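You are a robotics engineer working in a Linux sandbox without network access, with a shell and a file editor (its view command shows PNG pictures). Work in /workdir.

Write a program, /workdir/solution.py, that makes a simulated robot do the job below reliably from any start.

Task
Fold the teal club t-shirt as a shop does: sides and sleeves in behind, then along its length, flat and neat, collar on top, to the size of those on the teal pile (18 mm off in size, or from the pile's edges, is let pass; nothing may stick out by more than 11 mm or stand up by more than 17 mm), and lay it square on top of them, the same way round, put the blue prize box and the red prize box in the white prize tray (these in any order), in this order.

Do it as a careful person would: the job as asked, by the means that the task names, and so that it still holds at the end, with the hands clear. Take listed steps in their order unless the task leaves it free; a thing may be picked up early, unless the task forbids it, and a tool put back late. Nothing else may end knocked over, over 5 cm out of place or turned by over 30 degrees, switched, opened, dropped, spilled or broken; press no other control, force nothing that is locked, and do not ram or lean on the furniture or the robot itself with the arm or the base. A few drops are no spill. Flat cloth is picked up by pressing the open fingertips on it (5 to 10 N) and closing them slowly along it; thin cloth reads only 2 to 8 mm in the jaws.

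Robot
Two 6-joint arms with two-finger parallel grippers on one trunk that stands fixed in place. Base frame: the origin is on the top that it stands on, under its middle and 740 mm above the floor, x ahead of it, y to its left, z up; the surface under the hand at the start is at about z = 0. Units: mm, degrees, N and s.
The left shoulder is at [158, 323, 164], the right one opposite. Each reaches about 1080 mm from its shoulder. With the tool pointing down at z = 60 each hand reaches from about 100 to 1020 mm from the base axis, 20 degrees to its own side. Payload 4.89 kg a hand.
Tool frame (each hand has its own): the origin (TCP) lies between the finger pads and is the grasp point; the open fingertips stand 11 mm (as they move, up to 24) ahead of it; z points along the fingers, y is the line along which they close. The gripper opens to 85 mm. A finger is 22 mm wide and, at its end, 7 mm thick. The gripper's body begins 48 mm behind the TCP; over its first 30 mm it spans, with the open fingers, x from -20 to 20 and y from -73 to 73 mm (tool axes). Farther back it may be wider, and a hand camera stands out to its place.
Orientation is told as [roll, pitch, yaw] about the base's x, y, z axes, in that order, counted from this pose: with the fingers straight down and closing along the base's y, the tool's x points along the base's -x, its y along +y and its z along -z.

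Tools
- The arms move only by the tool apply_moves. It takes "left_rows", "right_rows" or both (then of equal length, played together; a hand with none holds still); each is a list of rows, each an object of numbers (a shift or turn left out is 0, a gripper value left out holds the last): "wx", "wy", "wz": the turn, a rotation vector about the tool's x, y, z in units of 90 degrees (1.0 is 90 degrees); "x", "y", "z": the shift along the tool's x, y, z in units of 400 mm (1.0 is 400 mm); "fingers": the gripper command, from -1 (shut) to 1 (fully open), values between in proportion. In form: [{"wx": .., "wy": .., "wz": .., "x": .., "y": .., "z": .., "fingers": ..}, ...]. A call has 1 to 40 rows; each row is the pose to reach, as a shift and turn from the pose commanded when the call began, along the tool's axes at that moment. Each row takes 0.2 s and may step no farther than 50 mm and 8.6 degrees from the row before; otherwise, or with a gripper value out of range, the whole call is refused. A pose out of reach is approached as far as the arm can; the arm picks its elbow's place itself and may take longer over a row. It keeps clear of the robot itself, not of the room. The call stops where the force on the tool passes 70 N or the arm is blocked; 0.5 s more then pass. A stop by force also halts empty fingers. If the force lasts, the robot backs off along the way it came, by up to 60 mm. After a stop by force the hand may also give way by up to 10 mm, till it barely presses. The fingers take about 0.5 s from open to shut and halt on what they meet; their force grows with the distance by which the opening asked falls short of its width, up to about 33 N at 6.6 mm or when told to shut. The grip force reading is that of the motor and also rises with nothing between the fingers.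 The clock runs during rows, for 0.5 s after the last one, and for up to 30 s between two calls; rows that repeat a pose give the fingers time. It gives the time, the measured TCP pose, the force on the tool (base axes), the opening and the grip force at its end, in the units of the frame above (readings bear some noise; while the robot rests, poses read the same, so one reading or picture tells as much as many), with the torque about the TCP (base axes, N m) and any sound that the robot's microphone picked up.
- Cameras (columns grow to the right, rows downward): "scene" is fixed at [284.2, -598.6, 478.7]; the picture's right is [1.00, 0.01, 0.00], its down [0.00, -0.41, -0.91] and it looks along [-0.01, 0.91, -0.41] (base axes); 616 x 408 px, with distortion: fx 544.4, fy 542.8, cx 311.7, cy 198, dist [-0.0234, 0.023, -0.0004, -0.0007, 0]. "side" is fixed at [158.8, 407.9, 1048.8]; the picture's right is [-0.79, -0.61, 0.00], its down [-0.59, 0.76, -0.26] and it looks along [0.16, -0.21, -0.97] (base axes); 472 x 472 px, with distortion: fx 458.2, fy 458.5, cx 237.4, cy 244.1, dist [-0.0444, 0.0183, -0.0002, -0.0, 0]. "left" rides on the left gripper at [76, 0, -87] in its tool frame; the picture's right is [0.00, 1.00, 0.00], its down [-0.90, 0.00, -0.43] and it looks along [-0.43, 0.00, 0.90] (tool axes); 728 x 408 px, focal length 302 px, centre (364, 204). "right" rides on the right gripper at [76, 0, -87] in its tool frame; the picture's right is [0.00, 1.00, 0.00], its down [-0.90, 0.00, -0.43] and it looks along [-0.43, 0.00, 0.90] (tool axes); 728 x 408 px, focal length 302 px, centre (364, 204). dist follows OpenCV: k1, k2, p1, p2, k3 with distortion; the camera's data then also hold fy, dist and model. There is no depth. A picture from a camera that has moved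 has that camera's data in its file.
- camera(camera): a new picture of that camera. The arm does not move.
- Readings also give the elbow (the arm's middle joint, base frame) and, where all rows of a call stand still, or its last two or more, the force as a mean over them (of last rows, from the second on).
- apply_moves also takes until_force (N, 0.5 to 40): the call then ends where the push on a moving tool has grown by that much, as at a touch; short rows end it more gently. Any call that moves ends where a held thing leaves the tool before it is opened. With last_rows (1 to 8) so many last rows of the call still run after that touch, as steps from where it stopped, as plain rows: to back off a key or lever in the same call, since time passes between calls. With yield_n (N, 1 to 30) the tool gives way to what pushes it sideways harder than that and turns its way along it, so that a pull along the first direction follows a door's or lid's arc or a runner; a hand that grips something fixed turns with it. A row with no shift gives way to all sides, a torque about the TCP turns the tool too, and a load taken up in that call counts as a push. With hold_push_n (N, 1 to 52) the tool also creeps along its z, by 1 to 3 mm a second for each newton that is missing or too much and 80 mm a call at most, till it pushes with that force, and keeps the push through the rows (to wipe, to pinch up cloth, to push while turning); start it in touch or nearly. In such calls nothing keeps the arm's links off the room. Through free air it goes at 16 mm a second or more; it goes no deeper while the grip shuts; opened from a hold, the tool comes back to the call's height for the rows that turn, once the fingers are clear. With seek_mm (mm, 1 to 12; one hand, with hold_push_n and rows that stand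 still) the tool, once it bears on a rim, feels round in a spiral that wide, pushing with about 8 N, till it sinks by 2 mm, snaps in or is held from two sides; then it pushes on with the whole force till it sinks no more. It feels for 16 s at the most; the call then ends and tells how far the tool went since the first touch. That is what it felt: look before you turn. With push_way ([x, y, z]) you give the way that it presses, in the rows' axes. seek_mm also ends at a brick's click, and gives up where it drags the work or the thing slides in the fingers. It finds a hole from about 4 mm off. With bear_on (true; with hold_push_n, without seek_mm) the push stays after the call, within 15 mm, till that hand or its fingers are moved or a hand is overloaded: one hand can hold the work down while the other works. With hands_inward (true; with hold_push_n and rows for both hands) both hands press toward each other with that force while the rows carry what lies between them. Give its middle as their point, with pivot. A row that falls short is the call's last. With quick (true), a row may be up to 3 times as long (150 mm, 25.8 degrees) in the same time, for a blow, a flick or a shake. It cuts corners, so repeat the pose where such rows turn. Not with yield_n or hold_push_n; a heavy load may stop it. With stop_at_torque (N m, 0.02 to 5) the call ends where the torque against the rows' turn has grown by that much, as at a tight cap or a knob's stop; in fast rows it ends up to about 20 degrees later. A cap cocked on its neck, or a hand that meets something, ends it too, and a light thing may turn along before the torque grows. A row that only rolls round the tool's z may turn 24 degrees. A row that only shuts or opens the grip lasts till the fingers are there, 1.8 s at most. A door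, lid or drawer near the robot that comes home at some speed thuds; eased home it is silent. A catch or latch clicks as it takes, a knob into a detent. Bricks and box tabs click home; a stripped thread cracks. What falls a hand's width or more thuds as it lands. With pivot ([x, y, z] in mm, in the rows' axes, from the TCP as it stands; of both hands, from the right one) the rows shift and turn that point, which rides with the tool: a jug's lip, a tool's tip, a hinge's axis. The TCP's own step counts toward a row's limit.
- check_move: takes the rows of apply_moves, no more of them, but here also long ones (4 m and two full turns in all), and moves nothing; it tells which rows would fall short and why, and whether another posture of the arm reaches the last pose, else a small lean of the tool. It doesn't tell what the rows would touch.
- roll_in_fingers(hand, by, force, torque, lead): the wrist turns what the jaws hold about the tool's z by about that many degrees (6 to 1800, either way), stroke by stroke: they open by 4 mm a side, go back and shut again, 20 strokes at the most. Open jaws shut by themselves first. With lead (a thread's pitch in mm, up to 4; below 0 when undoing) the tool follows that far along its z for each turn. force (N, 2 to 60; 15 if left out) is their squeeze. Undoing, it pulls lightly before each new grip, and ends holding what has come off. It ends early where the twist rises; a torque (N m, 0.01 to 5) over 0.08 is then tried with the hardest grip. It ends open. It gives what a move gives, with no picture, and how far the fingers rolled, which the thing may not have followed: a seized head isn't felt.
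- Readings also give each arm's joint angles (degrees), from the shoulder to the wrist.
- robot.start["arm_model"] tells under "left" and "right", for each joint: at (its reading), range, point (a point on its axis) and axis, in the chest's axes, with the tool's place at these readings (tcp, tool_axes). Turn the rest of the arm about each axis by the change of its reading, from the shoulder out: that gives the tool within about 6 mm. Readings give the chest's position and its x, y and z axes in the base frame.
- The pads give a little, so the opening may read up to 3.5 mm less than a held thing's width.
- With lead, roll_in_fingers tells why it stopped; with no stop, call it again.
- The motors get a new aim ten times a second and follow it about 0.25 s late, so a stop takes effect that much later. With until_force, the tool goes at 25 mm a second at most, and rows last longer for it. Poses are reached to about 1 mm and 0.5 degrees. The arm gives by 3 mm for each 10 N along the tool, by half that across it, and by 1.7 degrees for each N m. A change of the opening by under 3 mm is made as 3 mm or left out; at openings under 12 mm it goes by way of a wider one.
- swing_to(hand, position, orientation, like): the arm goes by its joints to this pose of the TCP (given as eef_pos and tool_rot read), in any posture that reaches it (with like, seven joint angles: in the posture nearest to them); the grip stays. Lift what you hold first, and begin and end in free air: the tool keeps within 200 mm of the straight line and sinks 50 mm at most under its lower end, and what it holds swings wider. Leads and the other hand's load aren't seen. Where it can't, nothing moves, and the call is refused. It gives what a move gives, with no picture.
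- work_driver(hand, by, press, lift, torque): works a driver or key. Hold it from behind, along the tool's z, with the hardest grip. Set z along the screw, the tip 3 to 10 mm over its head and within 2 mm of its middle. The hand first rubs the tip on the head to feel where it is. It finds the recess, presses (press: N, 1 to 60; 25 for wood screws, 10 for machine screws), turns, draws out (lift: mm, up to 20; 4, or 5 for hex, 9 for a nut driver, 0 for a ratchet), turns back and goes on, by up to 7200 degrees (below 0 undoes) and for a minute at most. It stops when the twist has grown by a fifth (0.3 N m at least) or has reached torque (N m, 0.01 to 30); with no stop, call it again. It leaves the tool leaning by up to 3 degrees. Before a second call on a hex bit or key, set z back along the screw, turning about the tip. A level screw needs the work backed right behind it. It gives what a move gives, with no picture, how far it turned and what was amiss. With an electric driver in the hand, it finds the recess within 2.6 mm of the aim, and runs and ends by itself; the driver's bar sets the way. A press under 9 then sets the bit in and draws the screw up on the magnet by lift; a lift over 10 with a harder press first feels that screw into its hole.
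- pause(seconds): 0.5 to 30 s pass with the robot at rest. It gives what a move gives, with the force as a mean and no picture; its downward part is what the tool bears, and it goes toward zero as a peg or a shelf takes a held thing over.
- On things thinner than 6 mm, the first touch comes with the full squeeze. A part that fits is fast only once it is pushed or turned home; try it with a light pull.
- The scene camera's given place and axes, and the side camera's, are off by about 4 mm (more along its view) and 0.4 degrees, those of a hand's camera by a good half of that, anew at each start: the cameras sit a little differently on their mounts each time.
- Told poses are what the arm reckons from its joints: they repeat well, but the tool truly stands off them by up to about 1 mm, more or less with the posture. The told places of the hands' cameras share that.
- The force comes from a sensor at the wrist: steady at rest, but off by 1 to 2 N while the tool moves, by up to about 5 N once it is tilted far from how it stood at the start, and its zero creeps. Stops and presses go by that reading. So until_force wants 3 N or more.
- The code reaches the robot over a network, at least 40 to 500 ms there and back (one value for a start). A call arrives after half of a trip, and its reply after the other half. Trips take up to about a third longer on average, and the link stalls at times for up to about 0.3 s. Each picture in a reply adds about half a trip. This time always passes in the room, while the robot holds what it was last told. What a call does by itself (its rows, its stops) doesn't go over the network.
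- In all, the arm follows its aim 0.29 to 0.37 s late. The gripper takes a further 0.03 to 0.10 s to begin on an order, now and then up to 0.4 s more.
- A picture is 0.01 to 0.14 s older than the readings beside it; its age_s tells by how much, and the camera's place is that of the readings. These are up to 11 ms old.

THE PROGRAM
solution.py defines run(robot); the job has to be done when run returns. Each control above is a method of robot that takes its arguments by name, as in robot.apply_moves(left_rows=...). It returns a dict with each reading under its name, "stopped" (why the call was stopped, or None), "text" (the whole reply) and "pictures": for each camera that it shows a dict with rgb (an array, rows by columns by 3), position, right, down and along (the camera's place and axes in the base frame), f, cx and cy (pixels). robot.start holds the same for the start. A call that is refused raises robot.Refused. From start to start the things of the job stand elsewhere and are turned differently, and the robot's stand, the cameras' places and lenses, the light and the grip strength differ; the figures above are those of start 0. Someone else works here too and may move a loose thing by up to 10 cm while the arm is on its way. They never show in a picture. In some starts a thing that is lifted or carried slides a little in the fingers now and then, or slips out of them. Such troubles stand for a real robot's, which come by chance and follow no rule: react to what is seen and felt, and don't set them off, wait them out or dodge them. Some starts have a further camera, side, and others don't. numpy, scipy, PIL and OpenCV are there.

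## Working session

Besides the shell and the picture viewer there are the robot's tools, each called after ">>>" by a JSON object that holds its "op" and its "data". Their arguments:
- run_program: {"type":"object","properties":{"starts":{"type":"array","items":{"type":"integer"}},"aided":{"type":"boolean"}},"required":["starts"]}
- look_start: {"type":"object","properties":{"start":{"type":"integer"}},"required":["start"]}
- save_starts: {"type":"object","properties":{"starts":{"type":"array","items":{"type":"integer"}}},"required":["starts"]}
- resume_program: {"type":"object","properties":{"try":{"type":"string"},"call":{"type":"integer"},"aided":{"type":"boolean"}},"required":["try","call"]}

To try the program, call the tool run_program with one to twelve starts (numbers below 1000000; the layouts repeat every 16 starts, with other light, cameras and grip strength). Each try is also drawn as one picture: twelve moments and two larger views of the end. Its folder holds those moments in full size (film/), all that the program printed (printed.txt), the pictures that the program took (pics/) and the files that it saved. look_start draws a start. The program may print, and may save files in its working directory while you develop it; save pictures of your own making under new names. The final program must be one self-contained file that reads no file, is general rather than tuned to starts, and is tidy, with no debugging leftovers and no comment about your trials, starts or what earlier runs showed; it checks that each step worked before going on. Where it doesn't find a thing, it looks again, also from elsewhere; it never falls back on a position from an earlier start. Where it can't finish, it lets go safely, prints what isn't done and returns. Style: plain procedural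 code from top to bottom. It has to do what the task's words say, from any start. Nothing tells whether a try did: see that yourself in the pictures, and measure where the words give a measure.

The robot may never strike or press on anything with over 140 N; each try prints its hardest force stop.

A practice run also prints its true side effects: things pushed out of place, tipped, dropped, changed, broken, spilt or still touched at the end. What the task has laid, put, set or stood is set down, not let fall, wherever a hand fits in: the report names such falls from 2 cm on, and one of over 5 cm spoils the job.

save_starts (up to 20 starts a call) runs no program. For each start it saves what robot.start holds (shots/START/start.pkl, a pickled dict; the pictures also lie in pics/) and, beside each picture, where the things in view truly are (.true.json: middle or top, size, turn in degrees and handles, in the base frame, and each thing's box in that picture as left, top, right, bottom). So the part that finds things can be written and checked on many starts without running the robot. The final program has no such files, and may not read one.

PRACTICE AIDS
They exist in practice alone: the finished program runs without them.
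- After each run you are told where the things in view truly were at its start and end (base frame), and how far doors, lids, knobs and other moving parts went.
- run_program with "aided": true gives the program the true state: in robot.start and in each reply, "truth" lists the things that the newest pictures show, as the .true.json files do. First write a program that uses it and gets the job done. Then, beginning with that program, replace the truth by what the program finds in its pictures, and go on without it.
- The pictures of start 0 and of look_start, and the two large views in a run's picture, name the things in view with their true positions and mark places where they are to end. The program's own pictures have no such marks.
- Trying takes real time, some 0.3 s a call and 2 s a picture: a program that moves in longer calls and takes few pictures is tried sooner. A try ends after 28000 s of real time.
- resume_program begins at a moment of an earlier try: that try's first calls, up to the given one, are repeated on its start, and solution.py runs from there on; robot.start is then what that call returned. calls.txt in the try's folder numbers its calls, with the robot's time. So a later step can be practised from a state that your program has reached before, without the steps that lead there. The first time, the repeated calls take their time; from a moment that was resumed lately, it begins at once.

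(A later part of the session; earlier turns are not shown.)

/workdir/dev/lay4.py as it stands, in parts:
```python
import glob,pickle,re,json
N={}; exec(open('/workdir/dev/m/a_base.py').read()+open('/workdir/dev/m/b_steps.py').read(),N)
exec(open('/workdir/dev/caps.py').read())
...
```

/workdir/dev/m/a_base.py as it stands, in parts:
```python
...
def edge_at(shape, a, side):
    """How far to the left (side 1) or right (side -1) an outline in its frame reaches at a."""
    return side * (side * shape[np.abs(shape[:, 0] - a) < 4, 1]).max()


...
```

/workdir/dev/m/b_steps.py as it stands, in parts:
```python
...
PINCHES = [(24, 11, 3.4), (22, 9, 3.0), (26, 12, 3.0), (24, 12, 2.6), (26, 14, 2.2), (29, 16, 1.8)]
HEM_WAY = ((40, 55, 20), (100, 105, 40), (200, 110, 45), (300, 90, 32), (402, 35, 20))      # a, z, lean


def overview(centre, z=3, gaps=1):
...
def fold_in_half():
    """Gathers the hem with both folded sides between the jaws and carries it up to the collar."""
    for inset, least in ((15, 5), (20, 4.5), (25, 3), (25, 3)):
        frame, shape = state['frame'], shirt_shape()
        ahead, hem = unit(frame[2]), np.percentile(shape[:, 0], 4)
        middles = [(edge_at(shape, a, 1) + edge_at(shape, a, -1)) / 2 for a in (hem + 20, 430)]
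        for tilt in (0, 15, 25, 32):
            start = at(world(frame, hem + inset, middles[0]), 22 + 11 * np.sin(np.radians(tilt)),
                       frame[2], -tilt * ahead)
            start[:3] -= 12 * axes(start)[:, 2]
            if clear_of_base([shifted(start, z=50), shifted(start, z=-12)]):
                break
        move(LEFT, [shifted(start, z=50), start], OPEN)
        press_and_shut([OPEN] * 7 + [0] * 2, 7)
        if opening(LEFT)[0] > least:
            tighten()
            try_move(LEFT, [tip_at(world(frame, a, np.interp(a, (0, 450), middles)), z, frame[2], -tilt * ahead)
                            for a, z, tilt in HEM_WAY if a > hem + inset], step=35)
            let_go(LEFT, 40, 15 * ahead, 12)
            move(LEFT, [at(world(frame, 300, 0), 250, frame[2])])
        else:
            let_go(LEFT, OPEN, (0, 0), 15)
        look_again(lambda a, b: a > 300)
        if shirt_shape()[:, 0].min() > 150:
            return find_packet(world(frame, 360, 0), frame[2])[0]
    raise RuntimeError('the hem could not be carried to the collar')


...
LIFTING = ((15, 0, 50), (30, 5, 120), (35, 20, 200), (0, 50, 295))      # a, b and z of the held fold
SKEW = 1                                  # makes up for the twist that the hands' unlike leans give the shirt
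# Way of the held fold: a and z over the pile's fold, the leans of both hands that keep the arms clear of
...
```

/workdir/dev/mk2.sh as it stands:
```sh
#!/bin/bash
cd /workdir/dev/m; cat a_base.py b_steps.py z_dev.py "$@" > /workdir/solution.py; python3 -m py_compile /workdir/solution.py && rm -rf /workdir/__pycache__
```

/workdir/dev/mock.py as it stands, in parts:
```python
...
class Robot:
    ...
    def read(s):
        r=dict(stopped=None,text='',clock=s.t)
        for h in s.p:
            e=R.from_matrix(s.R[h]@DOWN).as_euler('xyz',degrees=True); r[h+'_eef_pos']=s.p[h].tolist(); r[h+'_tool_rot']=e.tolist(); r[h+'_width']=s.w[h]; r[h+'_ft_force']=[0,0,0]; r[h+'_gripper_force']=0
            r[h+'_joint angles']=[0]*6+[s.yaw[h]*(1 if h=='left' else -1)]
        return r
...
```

View /workdir/v/t.png

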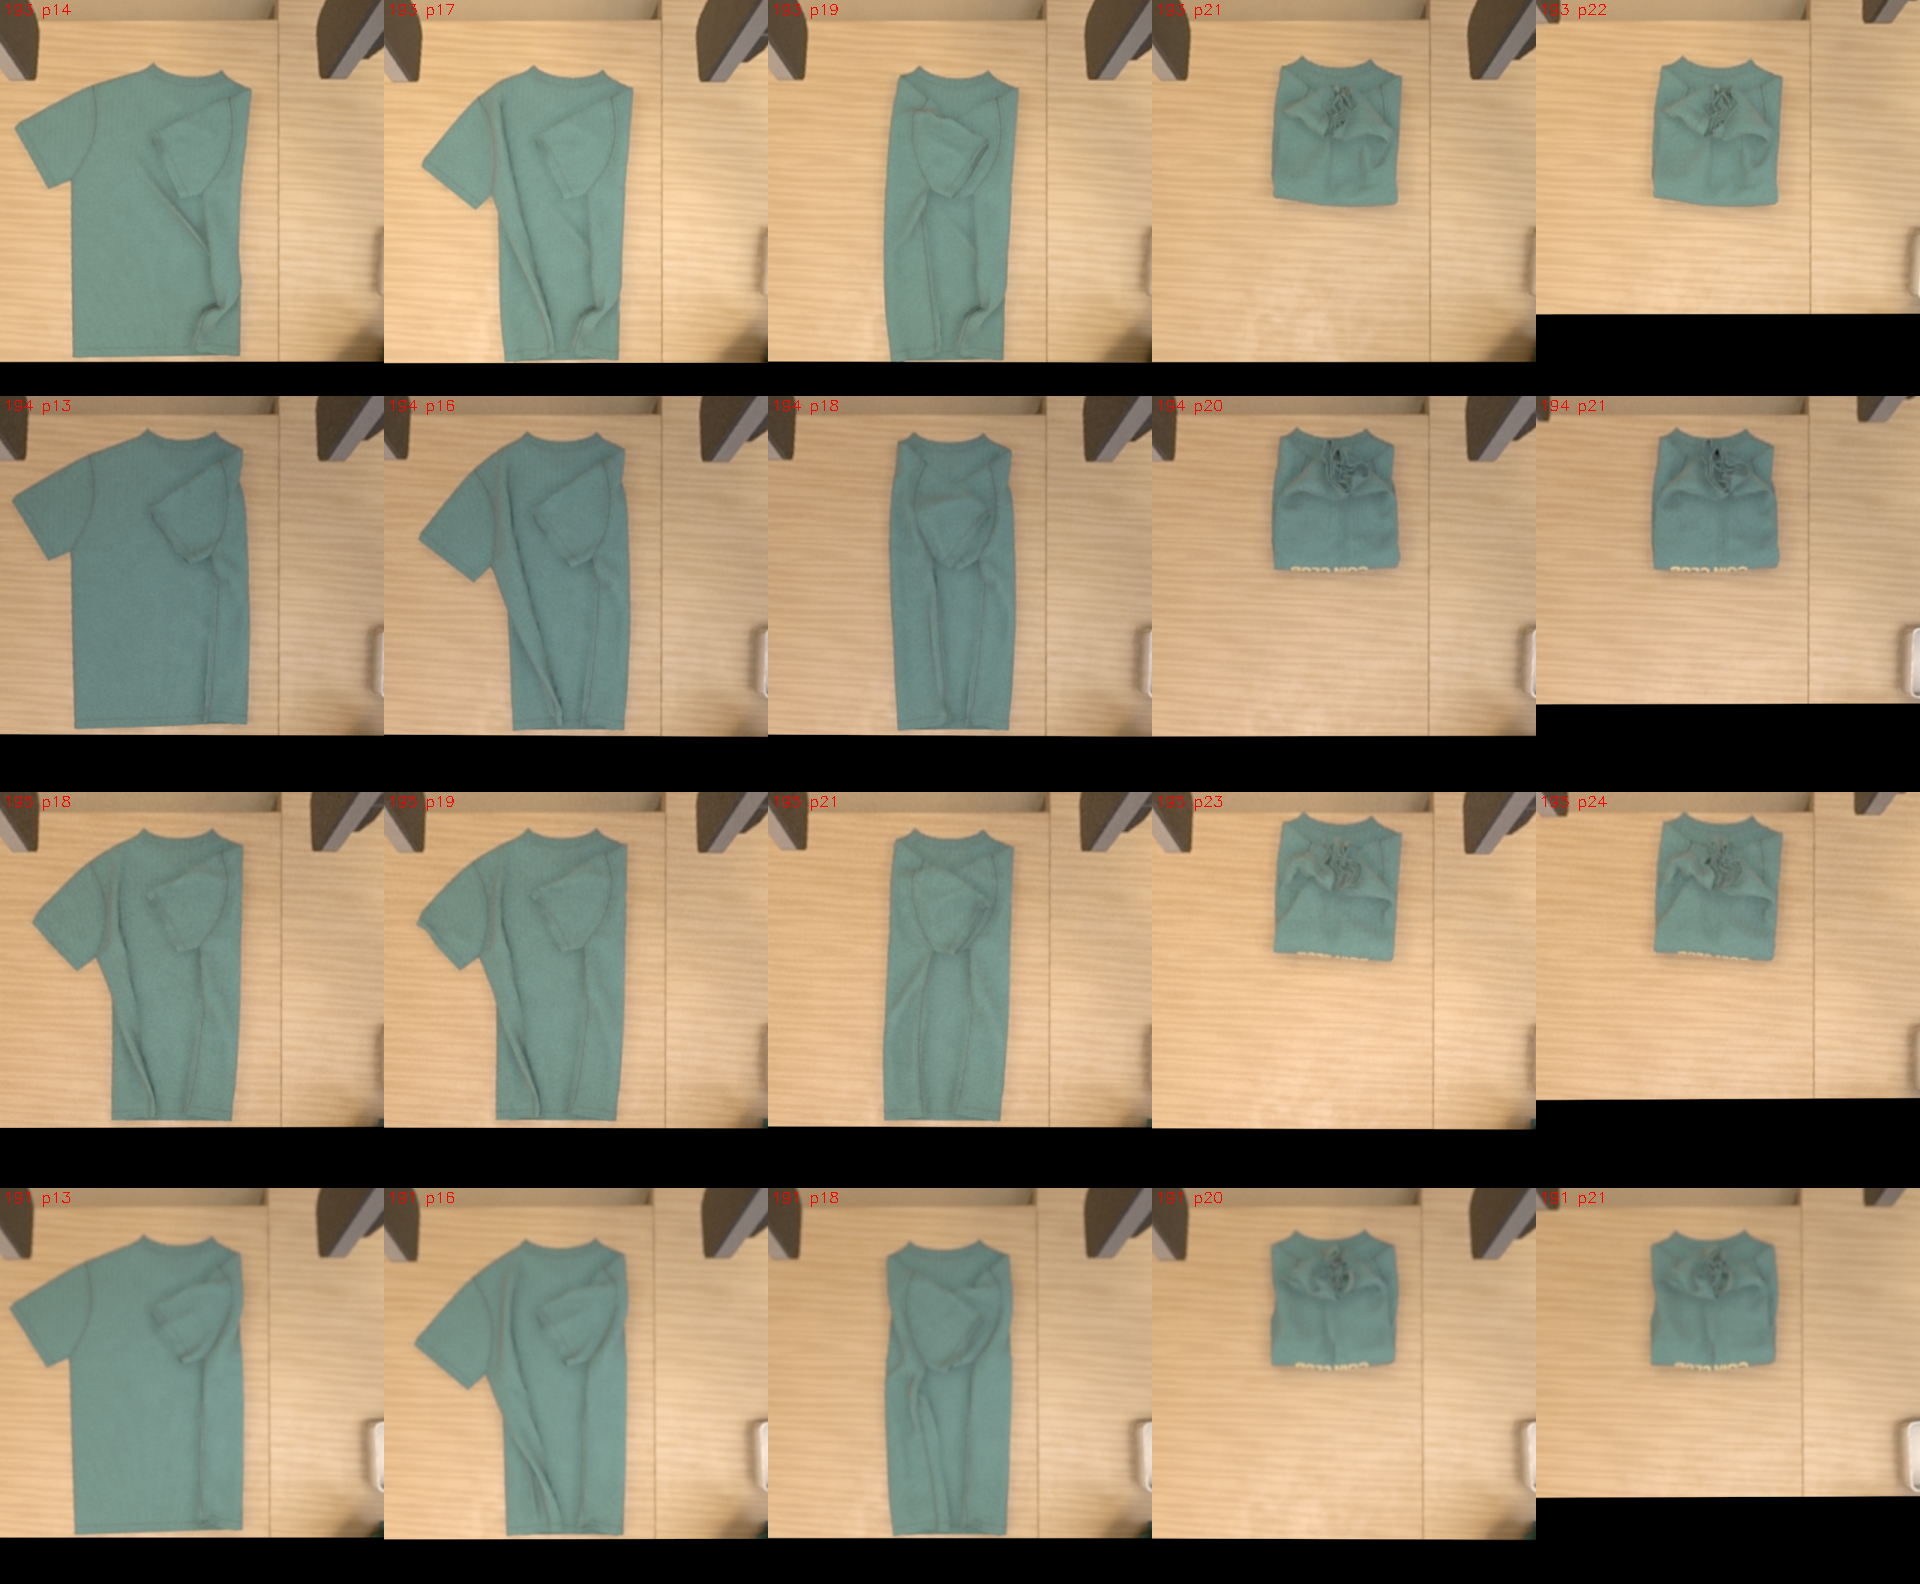

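```bash
cd /workdir; cat dev/corners.py; python3 dev/corners.py 035 033
```

```text
import glob,re,sys
exec(open('/workdir/dev/m/a_base.py').read())
def f3(P,fr): return ' '.join('(%4.0f %4.0f %3.0f)'%(*local(np.array(p[:2]),fr),p[2]) for p in P)
for r in sys.argv[1:]:
  for d in sorted(glob.glob('/workdir/runs/%s*'%r)):
    L=open(d+'/log.txt').read().split('\n'); own=None; s=d[-3:]; pile=None
    for l in L:
        if l.startswith('PIC') and 'own_corners' in l: own=eval(l[l.index('{'):])['own_corners']; name=l.split()[1]
        if l.startswith('BASE1'): s+=' strip '+f3(own[:2],np.array(eval(re.search(r'\} (\[.*?\])',l).group(1))))
        if l.startswith(('BASE2','BASE3')): s+=' P '+f3(own[:2],np.array(eval(l[l.rindex('['):-1])))
        if l.startswith('CARRY'): pile=np.array(l[7:l.index(']')].split(),float); s+=' hang '+f3(own[:2],pile+[0,0,4])
        if l.startswith('ENDp') and pile is not None: s+=' end '+f3(eval(l[5:])['own_corners'][:2],pile)
    print(s)
188 strip (  10  -19  11) (   9   16  16) P ( 152  -14  64) ( 170   15  54) P ( 179  -36  57) ( 177    3  51) hang ( 333   56  92) ( 335  -60  90) end ( 218   80  48) ( 220  -55  50)
189 strip (  13  -14  14) (   7   19  17) P ( 158  -13  58) ( 151   22  60) P ( 180  -16  57) ( 157    1  64) hang ( 325   65  84) ( 327  -56  94) end ( 227   97  48) ( 216  -51  48)
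190 strip (   5  -48  24) (  10    3  14) P ( 153  -14  41) ( 183   14  51) P ( 155  -14  42) ( 184    9  48) hang ( 335   58  96) ( 330  -56  89) end ( 215   84  52) ( 221  -57  46)
191 strip (  10  -31  16) (   9   19  20) P ( 142  -18  54) ( 147   14  59) P ( 152  -19  47) ( 160   13  60) hang ( 331   42  91) ( 334  -43  93) end ( 223   56  50) ( 214  -33  51)
192 strip (  12  -17  13) (  12   13  14) P ( 158  -12  62) ( 167   12  61) P ( 171  -13  61) ( 176   10  60) hang ( 329   34  88) ( 332  -49  84) end ( 226   50  51) ( 228  -51  53)
193 strip (  12  -23  10) (   8   17  15) P ( 168  -18  49) ( 171    7  48) P ( 185  -52  38) ( 164  -13  46) hang ( 338   70 105) ( 341  -36 105) end ( 178  138  42) ( 200  -28  47)
194 strip (  13  -39  13) (  13   -4  16) P ( 159  -16  53) ( 182   14  54) P ( 192  -43  39) ( 189    9  52) hang ( 336   66  98) ( 331  -53  84) end ( 205   91  44) ( 224  -41  48)
195 strip (  10  -16  14) (   5   36  18) P ( 151  -14  62) ( 147   15  49) P ( 162  -12  63) ( 152   25  48) hang ( 326   59 104) ( 332  -56 108) end ( 200   77  45) ( 205  -49  49)
196 strip (  11  -16  10) (  10   39  14) P ( 169  -16  58) ( 157   12  54) P ( 177  -34  56) ( 151   -9  57) hang ( 339   41  92) ( 333  -59  91) end ( 216   50  47) ( 211  -72  50)
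197 strip (   3  -32  12) (   2   17  14) P ( 155  -13  53) ( 163   12  61) P ( 166  -22  50) ( 173    3  59) hang ( 342   53  89) ( 339  -51  83) end ( 221   71  49) ( 218  -49  54)
198 strip (   8  -33  12) (  11   -4  14) P ( 165  -29  54) ( 177    4  61) P ( 178  -33  53) ( 192    2  57) hang ( 337   29  89) ( 340  -39  87) end ( 221   47  52) ( 223  -27  49)
199 strip (  10  -22  11) (   9   16  17) P ( 164  -15  60) ( 164   12  55) P ( 193  -43  47) ( 175    6  54) hang ( 336   58  89) ( 346  -50  99) end ( 226   75  47) ( 210  -54  49)
176 strip (   9  -31  11) (   8   63  14) P ( 124    2  63) (  66    7  18) P ( 125  -11  66) (  64    4  18) hang ( 322   89 103) ( 308 -103  97) end ( 202  120  38) ( 187  -99  43)
177 strip (  11  -23  14) (   5   26  18) P ( 164  -12  52) ( 157   17  50) P ( 197  -43  46) ( 143  -23  59) hang ( 330   67  94) ( 316  -70  96) end ( 220   86  47) ( 187  -50  43)
178 strip (   7  -24  17) (   9   30  16) P ( 154  -11  53) ( 150   16  50) P ( 166  -11  53) ( 157   16  51) hang ( 346   44  92) ( 337  -84  95) end ( 219   74  47) ( 218  -76  48)
179 strip (  10  -23  16) (   9   48  16) P ( 176  -13  52) ( 158   28  45) P ( 184  -10  50) ( 152   33  35) hang ( 336   16 108) ( 335  -91 111) end ( 205   30  53) ( 198  -92  52)
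180 strip (  12  -23  11) (   9   33  12) P ( 173  -15  42) ( 161   20  44) P ( 169  -27  47) ( 134   -7  47) hang ( 330   68 123) ( 331  -62 112) end ( 181   94  47) ( 176  -53  44)
181 strip (   3  -35  17) (   3   42  18) P ( 136  -18  47) ( 139    9  56) P ( 164  -41  36) ( 142  -12  55) hang ( 330   64 109) ( 333  -56 110) end ( 190   91  46) ( 195  -51  46)
182
183 strip (  14  -11  16) (  14   31  17) P ( 170  -13  59) ( 151   14  47) P ( 186  -28  51) ( 152   -2  47) hang ( 327   50 107) ( 324  -84 106) end ( 194   61  46) ( 189 -106  45)
184 strip (  12  -14  16) (   4   41  15) P ( 170  -20  61) ( 150    6  53) P ( 170  -19  61) ( 139    9  49) hang ( 327   45 102) ( 325  -79  97) end ( 205   67  46) ( 219  -72  52)
185 strip (  11  -38  18) (  13   15  15) P ( 155  -21  51) ( 169   12  54) P ( 183  -38  50) ( 176   -1  51) hang ( 329   80  84) ( 327  -57 101) end ( 228  102  53) ( 191  -58  49)
186 strip (   4  -26  18) (   5   45  17) P ( 149  -20  53) ( 144   13  46) P ( 157  -44  52) ( 129   -8  49) hang ( 347   58 103) ( 339  -63 109) end ( 206   72  49) ( 182  -73  43)
187 strip (   4  -33  13) (   8   21  16) P ( 145  -21  60) ( 153   15  55) P ( 157  -27  62) ( 165   22  53) hang ( 343   54  95) ( 339  -58 102) end ( 223   69  46) ( 214  -49  52)
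```

```bash
cd /workdir; python3 dev/skew.py 035 033 | cut -c1-200
```

```text
035_start188 fold slope   0.3 neck in packet    4 shoulders mid    0 w 206 | hang neck-hands  -36 | end neck  -16 fold  -11 shoulders    4 w 222 fold slope -1.3 | neck-fold+packet   -0 SCOOP [7.2 8.4]
035_start189 fold slope  -1.8 neck in packet    5 shoulders mid   -1 w 200 | hang neck-hands  -78 | end neck   -9 fold   -1 shoulders    9 w 220 fold slope  0.3 | neck-fold+packet   -2 SCOOP [6.4 6.7]
035_start190 fold slope  -0.4 neck in packet    3 shoulders mid   -2 w 200 | hang neck-hands  -76 | end neck    7 fold   -1 shoulders    7 w 206 fold slope -3.6 | neck-fold+packet   11 SCOOP [6.4 6. ]
035_start191 fold slope  -2.3 neck in packet    9 shoulders mid    4 w 198 | hang neck-hands  -73 | end neck  -10 fold   -4 shoulders   -1 w 206 fold slope -0.3 | neck-fold+packet    3 SCOOP [7.3 8. ]
035_start192 fold slope  -2.0 neck in packet    3 shoulders mid   -0 w 206 | hang neck-hands -100 | end neck   -8 fold   -2 shoulders   -5 w 205 fold slope  0.2 | neck-fold+packet   -4 SCOOP [7.3 7.3]
035_start193 fold slope   1.3 neck in packet   -1 shoulders mid   -6 w 198 | hang neck-hands  -48 | end neck   -0 fold   -0 shoulders   18 w 236 fold slope -0.3 | neck-fold+packet   -0 SCOOP [6.9 6.9]
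035_start194 fold slope   1.1 neck in packet    3 shoulders mid   -6 w 186 | hang neck-hands  -80 | end neck   -2 fold   -3 shoulders    4 w 190 fold slope -2.3 | neck-fold+packet    4 SCOOP [6.8 6.5]
035_start195 fold slope   0.4 neck in packet    5 shoulders mid   -4 w 197 | hang neck-hands  -67 | end neck  -18 fold  -14 shoulders   -4 w 196 fold slope  1.2 | neck-fold+packet    0 SCOOP [6.8 6.8]
035_start196 fold slope  -0.6 neck in packet    4 shoulders mid   -1 w 210 | hang neck-hands  -48 | end neck  -17 fold   -4 shoulders   -7 w 205 fold slope  1.3 | neck-fold+packet   -9 SCOOP [7.6 7.1]
035_start197 fold slope  -0.5 neck in packet    8 shoulders mid   -1 w 198 | hang neck-hands  -71 | end neck  -23 fold  -11 shoulders   -0 w 211 fold slope  0.6 | neck-fold+packet   -4 SCOOP [7.2 7.2]
035_start198 fold slope  -1.5 neck in packet    5 shoulders mid   -2 w 198 | hang neck-hands  -66 | end neck   -1 fold   -2 shoulders   -6 w 181 fold slope  0.3 | neck-fold+packet    6 SCOOP [8.4 7.9]
035_start199 fold slope  -0.7 neck in packet    3 shoulders mid   -4 w 201 | hang neck-hands  -61 | end neck  -20 fold    2 shoulders   -6 w 217 fold slope  4.5 | neck-fold+packet  -19 SCOOP [6.5 7.3]
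033_start176 fold slope  -1.1 neck in packet    9 shoulders mid   -2 w 207 | hang neck-hands   -6 | end neck   -7 fold   -6 shoulders   11 w 207 fold slope -0.2 | neck-fold+packet    7 SCOOP [7.3 8.8]
033_start177 fold slope   0.0 neck in packet    7 shoulders mid   -3 w 216 | hang neck-hands  -16 | end neck  -19 fold    0 shoulders   -9 w 221 fold slope  2.4 | neck-fold+packet  -12 SCOOP [7.1 6.5]
033_start178 fold slope  -3.3 neck in packet   12 shoulders mid    1 w 204 | hang neck-hands   -3 | end neck   -4 fold   -3 shoulders   -5 w 225 fold slope  2.8 | neck-fold+packet   11 SCOOP [6.4 8.4]
033_start179 fold slope  -1.5 neck in packet    7 shoulders mid   -3 w 210 | hang neck-hands   -8 | end neck   -7 fold   -9 shoulders   -2 w 211 fold slope  1.9 | neck-fold+packet    8 SCOOP [8.3 8.1]
033_start180 fold slope   4.4 neck in packet   -5 shoulders mid  -10 w 204 | hang neck-hands   -9 | end neck  -12 fold  -16 shoulders   -8 w 213 fold slope -4.8 | neck-fold+packet   -1 SCOOP [8.9 6.8]
033_start181 fold slope  -1.4 neck in packet    5 shoulders mid   -3 w 201 | hang neck-hands   -3 | end neck    0 fold   -8 shoulders   11 w 210 fold slope -0.9 | neck-fold+packet   13 SCOOP [7.2 8.1]
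033_start183 fold slope  -2.1 neck in packet    4 shoulders mid    0 w 209 | hang neck-hands   -2 | end neck  -12 fold   -4 shoulders   -8 w 219 fold slope  3.3 | neck-fold+packet   -4 SCOOP [7.1 6.8]
033_start184 fold slope  -1.8 neck in packet    8 shoulders mid   -2 w 214 | hang neck-hands   -7 | end neck   -8 fold   -4 shoulders    5 w 212 fold slope -0.2 | neck-fold+packet    4 SCOOP [8.8 8.4]
033_start185 fold slope  -3.8 neck in packet    8 shoulders mid   -5 w 204 | hang neck-hands   -4 | end neck   -7 fold   -1 shoulders    6 w 211 fold slope  2.0 | neck-fold+packet    2 SCOOP [6. 6.]
033_start186 fold slope  -0.8 neck in packet    6 shoulders mid   -1 w 214 | hang neck-hands   -4 | end neck  -14 fold   -3 shoulders   -5 w 209 fold slope  3.0 | neck-fold+packet   -5 SCOOP [7.6 8.4]
033_start187 fold slope  -0.8 neck in packet    8 shoulders mid   -2 w 200 | hang neck-hands   -1 | end neck  -12 fold   -4 shoulders    3 w 212 fold slope  1.7 | neck-fold+packet    1 SCOOP [8.4 6.8]
```

```bash
cd /workdir; cp dev/m/b_steps.py dev/m/b_steps_035plus.txt; python3 - <<'E'
p='dev/m/b_steps.py'; s=open(p).read()
s=s.replace("SKEW = 1 ","SKEW = 0 ")
s=s.replace("""(402, 35, 20))      # a, z, lean
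""","""(402, 35, 20))      # a, z, lean
HEM_LEAD = 10                             # to the left; sliding the folded shirt drags its upper half back
""")
s=s.replace("""        middles = [(edge_at(shape, a, 1) + edge_at(shape, a, -1)) / 2 for a in (hem + 20, 430)]
""","""        middles = [(edge_at(shape, a, 1) + edge_at(shape, a, -1)) / 2 + lead
                   for a, lead in ((hem + 20, 0), (430, HEM_LEAD))]
""")
open(p,'w').write(s)
E
bash dev/mk2.sh; python3 dev/mock.py 0 70 2>&1 | tail -5
```

```text
  File "<string>", line 779, in put_boxes_in_tray
RuntimeError: the boxes could not be put in the tray

Stopped: the boxes could not be put in the tray
Not done: put the boxes in the tray
```

>>> {"op": "run_program", "data": {"starts": [200,201,202,203,204,205,206,207,208,209,210,211], "aided": true}}

```text
start 200: the program ran to its end; ended at 359 s after 176 calls; force stops 0; side effects: club tee is still touched; picture: runs/036_start200/film.png
truly, at the start (base frame, mm): teal club t-shirt middle [439.0, 643.0, 2.0], its own corners (two of the hem, then the upper outer ends) [[175.0, 466.0, 2.0], [184.0, 831.0, 3.0], [572.0, 914.0, 3.0], [560.0, 366.0, 3.0]], the middle of its top edge [663.0, 638.0, 2.0], 100% lying open; blue prize box middle [357.0, 60.0, 20.0], turned -90.0 degrees; prize tray top [310.0, 220.0, 4.0], turned -90.0 degrees; red prize box middle [273.0, 60.0, 20.0], turned -90.0 degrees; prize board middle [315.0, 60.0, 4.0], turned -90.0 degrees; white prize tray middle [310.0, 220.0, 18.0], turned -90.0 degrees
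truly, at the end (base frame, mm): teal club t-shirt middle [73.0, 207.0, 51.0], its own corners (two of the hem, then the upper outer ends) [[157.0, 339.0, 17.0], [169.0, 148.0, 46.0], [140.0, 247.0, 47.0], [127.0, 176.0, 57.0]], the middle of its top edge [209.0, 197.0, 39.0], 32% lying open; blue prize box middle [309.0, 260.0, 16.0], turned 0.0 degrees; prize tray top [310.0, 220.0, 4.0], turned -90.0 degrees; red prize box middle [309.0, 182.0, 16.0], turned -89.0 degrees; prize board middle [315.0, 60.0, 4.0], turned -90.0 degrees; white prize tray middle [310.0, 220.0, 18.0], turned -90.0 degrees; folded club t-shirt middle [82.0, 216.0, 31.0], turned -89.0 degrees; folded club t-shirt middle [91.0, 220.0, 10.0], turned -92.0 degrees
Not done: lay it square on the pile

start 201: the program ran to its end; ended at 364 s after 176 calls; force stops 0; side effects: none; picture: runs/036_start201/film.png
truly, at the start (base frame, mm): teal club t-shirt middle [449.0, 625.0, 2.0], its own corners (two of the hem, then the upper outer ends) [[189.0, 443.0, 2.0], [189.0, 807.0, 3.0], [576.0, 900.0, 3.0], [576.0, 350.0, 3.0]], the middle of its top edge [673.0, 625.0, 2.0], 100% lying open; blue prize box middle [357.0, 60.0, 20.0], turned -90.0 degrees; prize tray top [316.0, 228.0, 4.0], turned -93.0 degrees; red prize box middle [273.0, 60.0, 20.0], turned -90.0 degrees; prize board middle [315.0, 60.0, 4.0], turned -90.0 degrees; white prize tray middle [316.0, 228.0, 18.0], turned -93.0 degrees
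truly, at the end (base frame, mm): teal club t-shirt middle [73.0, 203.0, 52.0], its own corners (two of the hem, then the upper outer ends) [[169.0, 251.0, 45.0], [164.0, 122.0, 46.0], [126.0, 257.0, 52.0], [122.0, 163.0, 53.0]], the middle of its top edge [209.0, 201.0, 32.0], 30% lying open; blue prize box middle [319.0, 270.0, 16.0], turned -1.0 degrees; prize tray top [316.0, 228.0, 4.0], turned -93.0 degrees; red prize box middle [316.0, 189.0, 16.0], turned -93.0 degrees; prize board middle [315.0, 60.0, 4.0], turned -90.0 degrees; white prize tray middle [316.0, 228.0, 18.0], turned -93.0 degrees; folded club t-shirt middle [81.0, 209.0, 31.0], turned -88.0 degrees; folded club t-shirt middle [90.0, 214.0, 10.0], turned -91.0 degrees
Done.

start 202: the program ran to its end; ended at 362 s after 175 calls; force stops 0; side effects: none; picture: runs/036_start202/film.png
truly, at the start (base frame, mm): teal club t-shirt middle [459.0, 654.0, 2.0], its own corners (two of the hem, then the upper outer ends) [[196.0, 476.0, 2.0], [203.0, 841.0, 3.0], [591.0, 926.0, 3.0], [581.0, 377.0, 3.0]], the middle of its top edge [683.0, 650.0, 2.0], 100% lying open; blue prize box middle [354.0, 38.0, 20.0], turned 52.0 degrees; prize tray top [305.0, 227.0, 4.0], turned -90.0 degrees; red prize box middle [420.0, -14.0, 20.0], turned 52.0 degrees; white prize tray middle [305.0, 227.0, 18.0], turned -90.0 degrees
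truly, at the end (base frame, mm): teal club t-shirt middle [78.0, 208.0, 52.0], its own corners (two of the hem, then the upper outer ends) [[184.0, 295.0, 54.0], [186.0, 153.0, 46.0], [136.0, 258.0, 48.0], [126.0, 175.0, 55.0]], the middle of its top edge [206.0, 211.0, 40.0], 29% lying open; blue prize box middle [302.0, 269.0, 16.0], turned -179.0 degrees; prize tray top [305.0, 227.0, 4.0], turned -90.0 degrees; red prize box middle [303.0, 188.0, 16.0], turned -179.0 degrees; white prize tray middle [305.0, 227.0, 18.0], turned -90.0 degrees; prize board middle [387.0, 12.0, 4.0], turned 52.0 degrees; folded club t-shirt middle [82.0, 217.0, 31.0], turned -85.0 degrees; folded club t-shirt middle [94.0, 226.0, 10.0], turned -87.0 degrees
Done.

start 203: the program ran to its end; ended at 375 s after 186 calls; force stops 0; side effects: none; picture: runs/036_start203/film.png
truly, at the start (base frame, mm): teal club t-shirt middle [447.0, 657.0, 2.0], its own corners (two of the hem, then the upper outer ends) [[180.0, 485.0, 2.0], [195.0, 850.0, 3.0], [585.0, 926.0, 3.0], [562.0, 377.0, 3.0]], the middle of its top edge [671.0, 647.0, 2.0], 100% lying open; blue prize box middle [371.0, -27.0, 20.0], turned 170.0 degrees; prize tray top [310.0, 220.0, 4.0], turned -90.0 degrees; red prize box middle [386.0, 56.0, 20.0], turned 170.0 degrees; prize board middle [378.0, 15.0, 4.0], turned 170.0 degrees; white prize tray middle [310.0, 220.0, 18.0], turned -90.0 degrees; folded club t-shirt middle [85.0, 198.0, 31.0], turned -86.0 degrees
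truly, at the end (base frame, mm): teal club t-shirt middle [79.0, 195.0, 53.0], its own corners (two of the hem, then the upper outer ends) [[182.0, 289.0, 46.0], [179.0, 143.0, 48.0], [120.0, 205.0, 49.0], [128.0, 171.0, 58.0]], the middle of its top edge [211.0, 193.0, 39.0], 29% lying open; blue prize box middle [311.0, 264.0, 16.0], turned -180.0 degrees; prize tray top [310.0, 220.0, 4.0], turned -90.0 degrees; red prize box middle [312.0, 184.0, 16.0], turned -179.0 degrees; white prize tray middle [310.0, 220.0, 18.0], turned -90.0 degrees; folded club t-shirt middle [85.0, 198.0, 31.0], turned -86.0 degrees; prize board middle [378.0, 15.0, 4.0], turned 170.0 degrees; folded club t-shirt middle [96.0, 206.0, 10.0], turned -88.0 degrees
Done.

start 204: the program ran to its end; ended at 401 s after 184 calls; force stops 0; side effects: none; picture: runs/036_start204/film.png
truly, at the start (base frame, mm): teal club t-shirt middle [430.0, 664.0, 2.0], its own corners (two of the hem, then the upper outer ends) [[169.0, 483.0, 2.0], [172.0, 848.0, 3.0], [559.0, 937.0, 3.0], [555.0, 389.0, 3.0]], the middle of its top edge [654.0, 662.0, 2.0], 100% lying open; blue prize box middle [348.0, 63.0, 20.0], turned -17.0 degrees; prize tray top [310.0, 224.0, 4.0], turned -87.0 degrees; red prize box middle [323.0, -17.0, 20.0], turned -17.0 degrees; prize board middle [336.0, 23.0, 4.0], turned -17.0 degrees; white prize tray middle [310.0, 224.0, 18.0], turned -87.0 degrees
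truly, at the end (base frame, mm): teal club t-shirt middle [74.0, 213.0, 54.0], its own corners (two of the hem, then the upper outer ends) [[172.0, 260.0, 48.0], [149.0, 153.0, 43.0], [124.0, 263.0, 57.0], [131.0, 191.0, 60.0]], the middle of its top edge [208.0, 215.0, 35.0], 29% lying open; blue prize box middle [309.0, 268.0, 16.0], turned 4.0 degrees; prize tray top [310.0, 224.0, 4.0], turned -87.0 degrees; red prize box middle [315.0, 188.0, 16.0], turned 4.0 degrees; prize board middle [336.0, 23.0, 4.0], turned -17.0 degrees; white prize tray middle [310.0, 224.0, 18.0], turned -87.0 degrees; folded club t-shirt middle [82.0, 218.0, 31.0], turned -88.0 degrees; folded club t-shirt middle [91.0, 224.0, 10.0], turned -90.0 degrees
Done.

start 205: the program ran to its end; ended at 364 s after 171 calls; force stops 0; side effects: none; picture: runs/036_start205/film.png
truly, at the start (base frame, mm): teal club t-shirt middle [449.0, 625.0, 2.0], its own corners (two of the hem, then the upper outer ends) [[189.0, 443.0, 2.0], [189.0, 807.0, 3.0], [576.0, 900.0, 3.0], [576.0, 350.0, 3.0]], the middle of its top edge [673.0, 625.0, 2.0], 100% lying open; blue prize box middle [406.0, 3.0, 20.0], turned -120.0 degrees; prize tray top [310.0, 220.0, 4.0], turned -90.0 degrees; red prize box middle [333.0, 45.0, 20.0], turned -120.0 degrees; prize board middle [370.0, 24.0, 4.0], turned -120.0 degrees; white prize tray middle [310.0, 220.0, 18.0], turned -90.0 degrees
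truly, at the end (base frame, mm): teal club t-shirt middle [79.0, 207.0, 52.0], its own corners (two of the hem, then the upper outer ends) [[202.0, 296.0, 48.0], [173.0, 158.0, 50.0], [118.0, 253.0, 47.0], [117.0, 162.0, 65.0]], the middle of its top edge [207.0, 189.0, 41.0], 30% lying open; blue prize box middle [309.0, 263.0, 16.0], turned 1.0 degrees; prize tray top [310.0, 220.0, 4.0], turned -90.0 degrees; red prize box middle [312.0, 185.0, 16.0], turned -89.0 degrees; white prize tray middle [310.0, 220.0, 18.0], turned -90.0 degrees; prize board middle [370.0, 24.0, 4.0], turned -120.0 degrees; folded club t-shirt middle [86.0, 206.0, 31.0], turned -92.0 degrees; folded club t-shirt middle [95.0, 208.0, 10.0], turned -94.0 degrees
Done.

start 206: the program ran to its end; ended at 360 s after 173 calls; force stops 0; side effects: none; picture: runs/036_start206/film.png
truly, at the start (base frame, mm): teal club t-shirt middle [426.0, 652.0, 2.0], its own corners (two of the hem, then the upper outer ends) [[161.0, 478.0, 2.0], [172.0, 842.0, 3.0], [561.0, 922.0, 3.0], [544.0, 373.0, 3.0]], the middle of its top edge [650.0, 645.0, 2.0], 100% lying open; blue prize box middle [415.0, 7.0, 20.0], turned -126.0 degrees; prize tray top [311.0, 218.0, 4.0], turned -91.0 degrees; red prize box middle [347.0, 57.0, 20.0], turned -126.0 degrees; prize board middle [381.0, 32.0, 4.0], turned -126.0 degrees; white prize tray middle [311.0, 218.0, 18.0], turned -91.0 degrees
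truly, at the end (base frame, mm): teal club t-shirt middle [81.0, 205.0, 52.0], its own corners (two of the hem, then the upper outer ends) [[195.0, 245.0, 49.0], [180.0, 155.0, 50.0], [124.0, 262.0, 51.0], [130.0, 173.0, 59.0]], the middle of its top edge [209.0, 194.0, 38.0], 28% lying open; blue prize box middle [312.0, 259.0, 16.0], turned 1.0 degrees; prize tray top [311.0, 218.0, 4.0], turned -91.0 degrees; red prize box middle [313.0, 177.0, 16.0], turned 1.0 degrees; white prize tray middle [311.0, 218.0, 18.0], turned -91.0 degrees; prize board middle [381.0, 32.0, 4.0], turned -126.0 degrees; folded club t-shirt middle [86.0, 206.0, 31.0], turned -92.0 degrees; folded club t-shirt middle [95.0, 207.0, 10.0], turned -94.0 degrees
Done.

start 207: the program ran to its end; ended at 430 s after 203 calls; force stops 0; side effects: none; picture: runs/036_start207/film.png
truly, at the start (base frame, mm): teal club t-shirt middle [449.0, 625.0, 2.0], its own corners (two of the hem, then the upper outer ends) [[189.0, 443.0, 2.0], [189.0, 807.0, 3.0], [576.0, 900.0, 3.0], [576.0, 350.0, 3.0]], the middle of its top edge [673.0, 625.0, 2.0], 100% lying open; blue prize box middle [401.0, -3.0, 20.0], turned -132.0 degrees; prize tray top [315.0, 226.0, 4.0], turned -87.0 degrees; red prize box middle [338.0, 53.0, 20.0], turned -132.0 degrees; prize board middle [369.0, 25.0, 4.0], turned -132.0 degrees; white prize tray middle [315.0, 226.0, 18.0], turned -87.0 degrees
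truly, at the end (base frame, mm): teal club t-shirt middle [75.0, 194.0, 51.0], its own corners (two of the hem, then the upper outer ends) [[186.0, 322.0, 37.0], [152.0, 105.0, 48.0], [146.0, 212.0, 54.0], [118.0, 168.0, 60.0]], the middle of its top edge [203.0, 182.0, 40.0], 32% lying open; blue prize box middle [316.0, 268.0, 16.0], turned 4.0 degrees; prize tray top [315.0, 226.0, 4.0], turned -87.0 degrees; red prize box middle [320.0, 186.0, 16.0], turned 5.0 degrees; prize board middle [369.0, 25.0, 4.0], turned -132.0 degrees; white prize tray middle [315.0, 226.0, 18.0], turned -87.0 degrees; folded club t-shirt middle [79.0, 199.0, 31.0], turned -91.0 degrees; folded club t-shirt middle [88.0, 202.0, 10.0], turned -93.0 degrees
Not done: lay it square on the pile

start 208: the program ran to its end; ended at 348 s after 172 calls; force stops 0; side effects: none; picture: runs/036_start208/film.png
truly, at the start (base frame, mm): teal club t-shirt middle [449.0, 625.0, 2.0], its own corners (two of the hem, then the upper outer ends) [[189.0, 443.0, 2.0], [189.0, 807.0, 3.0], [576.0, 900.0, 3.0], [576.0, 350.0, 3.0]], the middle of its top edge [673.0, 625.0, 2.0], 100% lying open; blue prize box middle [432.0, 4.0, 20.0], turned -105.0 degrees; prize tray top [310.0, 220.0, 4.0], turned -90.0 degrees; red prize box middle [351.0, 26.0, 20.0], turned -105.0 degrees; prize board middle [391.0, 15.0, 4.0], turned -105.0 degrees; white prize tray middle [310.0, 220.0, 18.0], turned -90.0 degrees
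truly, at the end (base frame, mm): teal club t-shirt middle [73.0, 200.0, 52.0], its own corners (two of the hem, then the upper outer ends) [[188.0, 276.0, 46.0], [158.0, 124.0, 45.0], [121.0, 255.0, 48.0], [117.0, 159.0, 58.0]], the middle of its top edge [208.0, 181.0, 40.0], 30% lying open; blue prize box middle [309.0, 260.0, 16.0], turned 0.0 degrees; prize tray top [310.0, 220.0, 4.0], turned -90.0 degrees; red prize box middle [309.0, 182.0, 16.0], turned -89.0 degrees; white prize tray middle [310.0, 220.0, 18.0], turned -90.0 degrees; folded club t-shirt middle [84.0, 201.0, 31.0], turned -93.0 degrees; prize board middle [391.0, 15.0, 4.0], turned -105.0 degrees; folded club t-shirt middle [93.0, 201.0, 10.0], turned -96.0 degrees
Done.

start 209: the program ran to its end; ended at 332 s after 176 calls; force stops 0; side effects: none; picture: runs/036_start209/film.png
truly, at the start (base frame, mm): teal club t-shirt middle [430.0, 640.0, 2.0], its own corners (two of the hem, then the upper outer ends) [[167.0, 462.0, 2.0], [173.0, 826.0, 3.0], [561.0, 912.0, 3.0], [553.0, 363.0, 3.0]], the middle of its top edge [654.0, 636.0, 2.0], 100% lying open; blue prize box middle [359.0, 18.0, 20.0], turned 87.0 degrees; prize tray top [315.0, 223.0, 4.0], turned -94.0 degrees; red prize box middle [443.0, 13.0, 20.0], turned 87.0 degrees; prize board middle [401.0, 16.0, 4.0], turned 87.0 degrees; white prize tray middle [315.0, 223.0, 18.0], turned -94.0 degrees
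truly, at the end (base frame, mm): teal club t-shirt middle [73.0, 187.0, 52.0], its own corners (two of the hem, then the upper outer ends) [[162.0, 308.0, 31.0], [173.0, 113.0, 48.0], [103.0, 242.0, 51.0], [135.0, 160.0, 58.0]], the middle of its top edge [208.0, 169.0, 43.0], 32% lying open; blue prize box middle [317.0, 262.0, 16.0], turned 176.0 degrees; prize tray top [315.0, 223.0, 4.0], turned -94.0 degrees; red prize box middle [314.0, 182.0, 16.0], turned 87.0 degrees; white prize tray middle [315.0, 223.0, 18.0], turned -94.0 degrees; folded club t-shirt middle [87.0, 190.0, 31.0], turned -87.0 degrees; prize board middle [401.0, 16.0, 4.0], turned 87.0 degrees; folded club t-shirt middle [97.0, 196.0, 10.0], turned -90.0 degrees
Not done: lay it square on the pile

start 210: the program ran to its end; ended at 351 s after 174 calls; force stops 0; side effects: none; picture: runs/036_start210/film.png
truly, at the start (base frame, mm): teal club t-shirt middle [473.0, 638.0, 2.0], its own corners (two of the hem, then the upper outer ends) [[214.0, 454.0, 2.0], [212.0, 819.0, 3.0], [598.0, 913.0, 3.0], [601.0, 364.0, 3.0]], the middle of its top edge [697.0, 639.0, 2.0], 100% lying open; blue prize box middle [357.0, 60.0, 20.0], turned -90.0 degrees; prize tray top [315.0, 233.0, 4.0], turned -92.0 degrees; red prize box middle [273.0, 60.0, 20.0], turned -90.0 degrees; prize board middle [315.0, 60.0, 4.0], turned -90.0 degrees; white prize tray middle [315.0, 233.0, 18.0], turned -92.0 degrees
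truly, at the end (base frame, mm): teal club t-shirt middle [70.0, 189.0, 53.0], its own corners (two of the hem, then the upper outer ends) [[183.0, 271.0, 45.0], [158.0, 123.0, 49.0], [111.0, 245.0, 52.0], [117.0, 140.0, 64.0]], the middle of its top edge [203.0, 159.0, 40.0], 29% lying open; blue prize box middle [315.0, 275.0, 16.0], turned -1.0 degrees; prize tray top [315.0, 234.0, 4.0], turned -92.0 degrees; red prize box middle [314.0, 197.0, 16.0], turned -92.0 degrees; prize board middle [315.0, 60.0, 4.0], turned -90.0 degrees; white prize tray middle [315.0, 234.0, 18.0], turned -92.0 degrees; folded club t-shirt middle [79.0, 193.0, 31.0], turned -92.0 degrees; folded club t-shirt middle [89.0, 195.0, 10.0], turned -94.0 degrees
Done.

start 211: the program ran to its end; ended at 341 s after 175 calls; force stops 0; side effects: none; picture: runs/036_start211/film.png
truly, at the start (base frame, mm): teal club t-shirt middle [478.0, 647.0, 2.0], its own corners (two of the hem, then the upper outer ends) [[216.0, 467.0, 2.0], [220.0, 832.0, 3.0], [608.0, 920.0, 3.0], [602.0, 371.0, 3.0]], the middle of its top edge [702.0, 645.0, 2.0], 100% lying open; blue prize box middle [381.0, -31.0, 20.0], turned 168.0 degrees; prize tray top [310.0, 220.0, 4.0], turned -90.0 degrees; red prize box middle [398.0, 52.0, 20.0], turned 168.0 degrees; prize board middle [390.0, 11.0, 4.0], turned 168.0 degrees; white prize tray middle [310.0, 220.0, 18.0], turned -90.0 degrees
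truly, at the end (base frame, mm): teal club t-shirt middle [77.0, 210.0, 52.0], its own corners (two of the hem, then the upper outer ends) [[183.0, 263.0, 51.0], [180.0, 141.0, 47.0], [116.0, 269.0, 52.0], [111.0, 160.0, 58.0]], the middle of its top edge [211.0, 203.0, 41.0], 28% lying open; blue prize box middle [308.0, 263.0, 16.0], turned -179.0 degrees; prize tray top [310.0, 220.0, 4.0], turned -90.0 degrees; red prize box middle [309.0, 182.0, 16.0], turned 179.0 degrees; white prize tray middle [310.0, 220.0, 18.0], turned -90.0 degrees; folded club t-shirt middle [88.0, 215.0, 31.0], turned -90.0 degrees; prize board middle [390.0, 11.0, 4.0], turned 168.0 degrees; folded club t-shirt middle [97.0, 219.0, 10.0], turned -92.0 degrees
Done.
```

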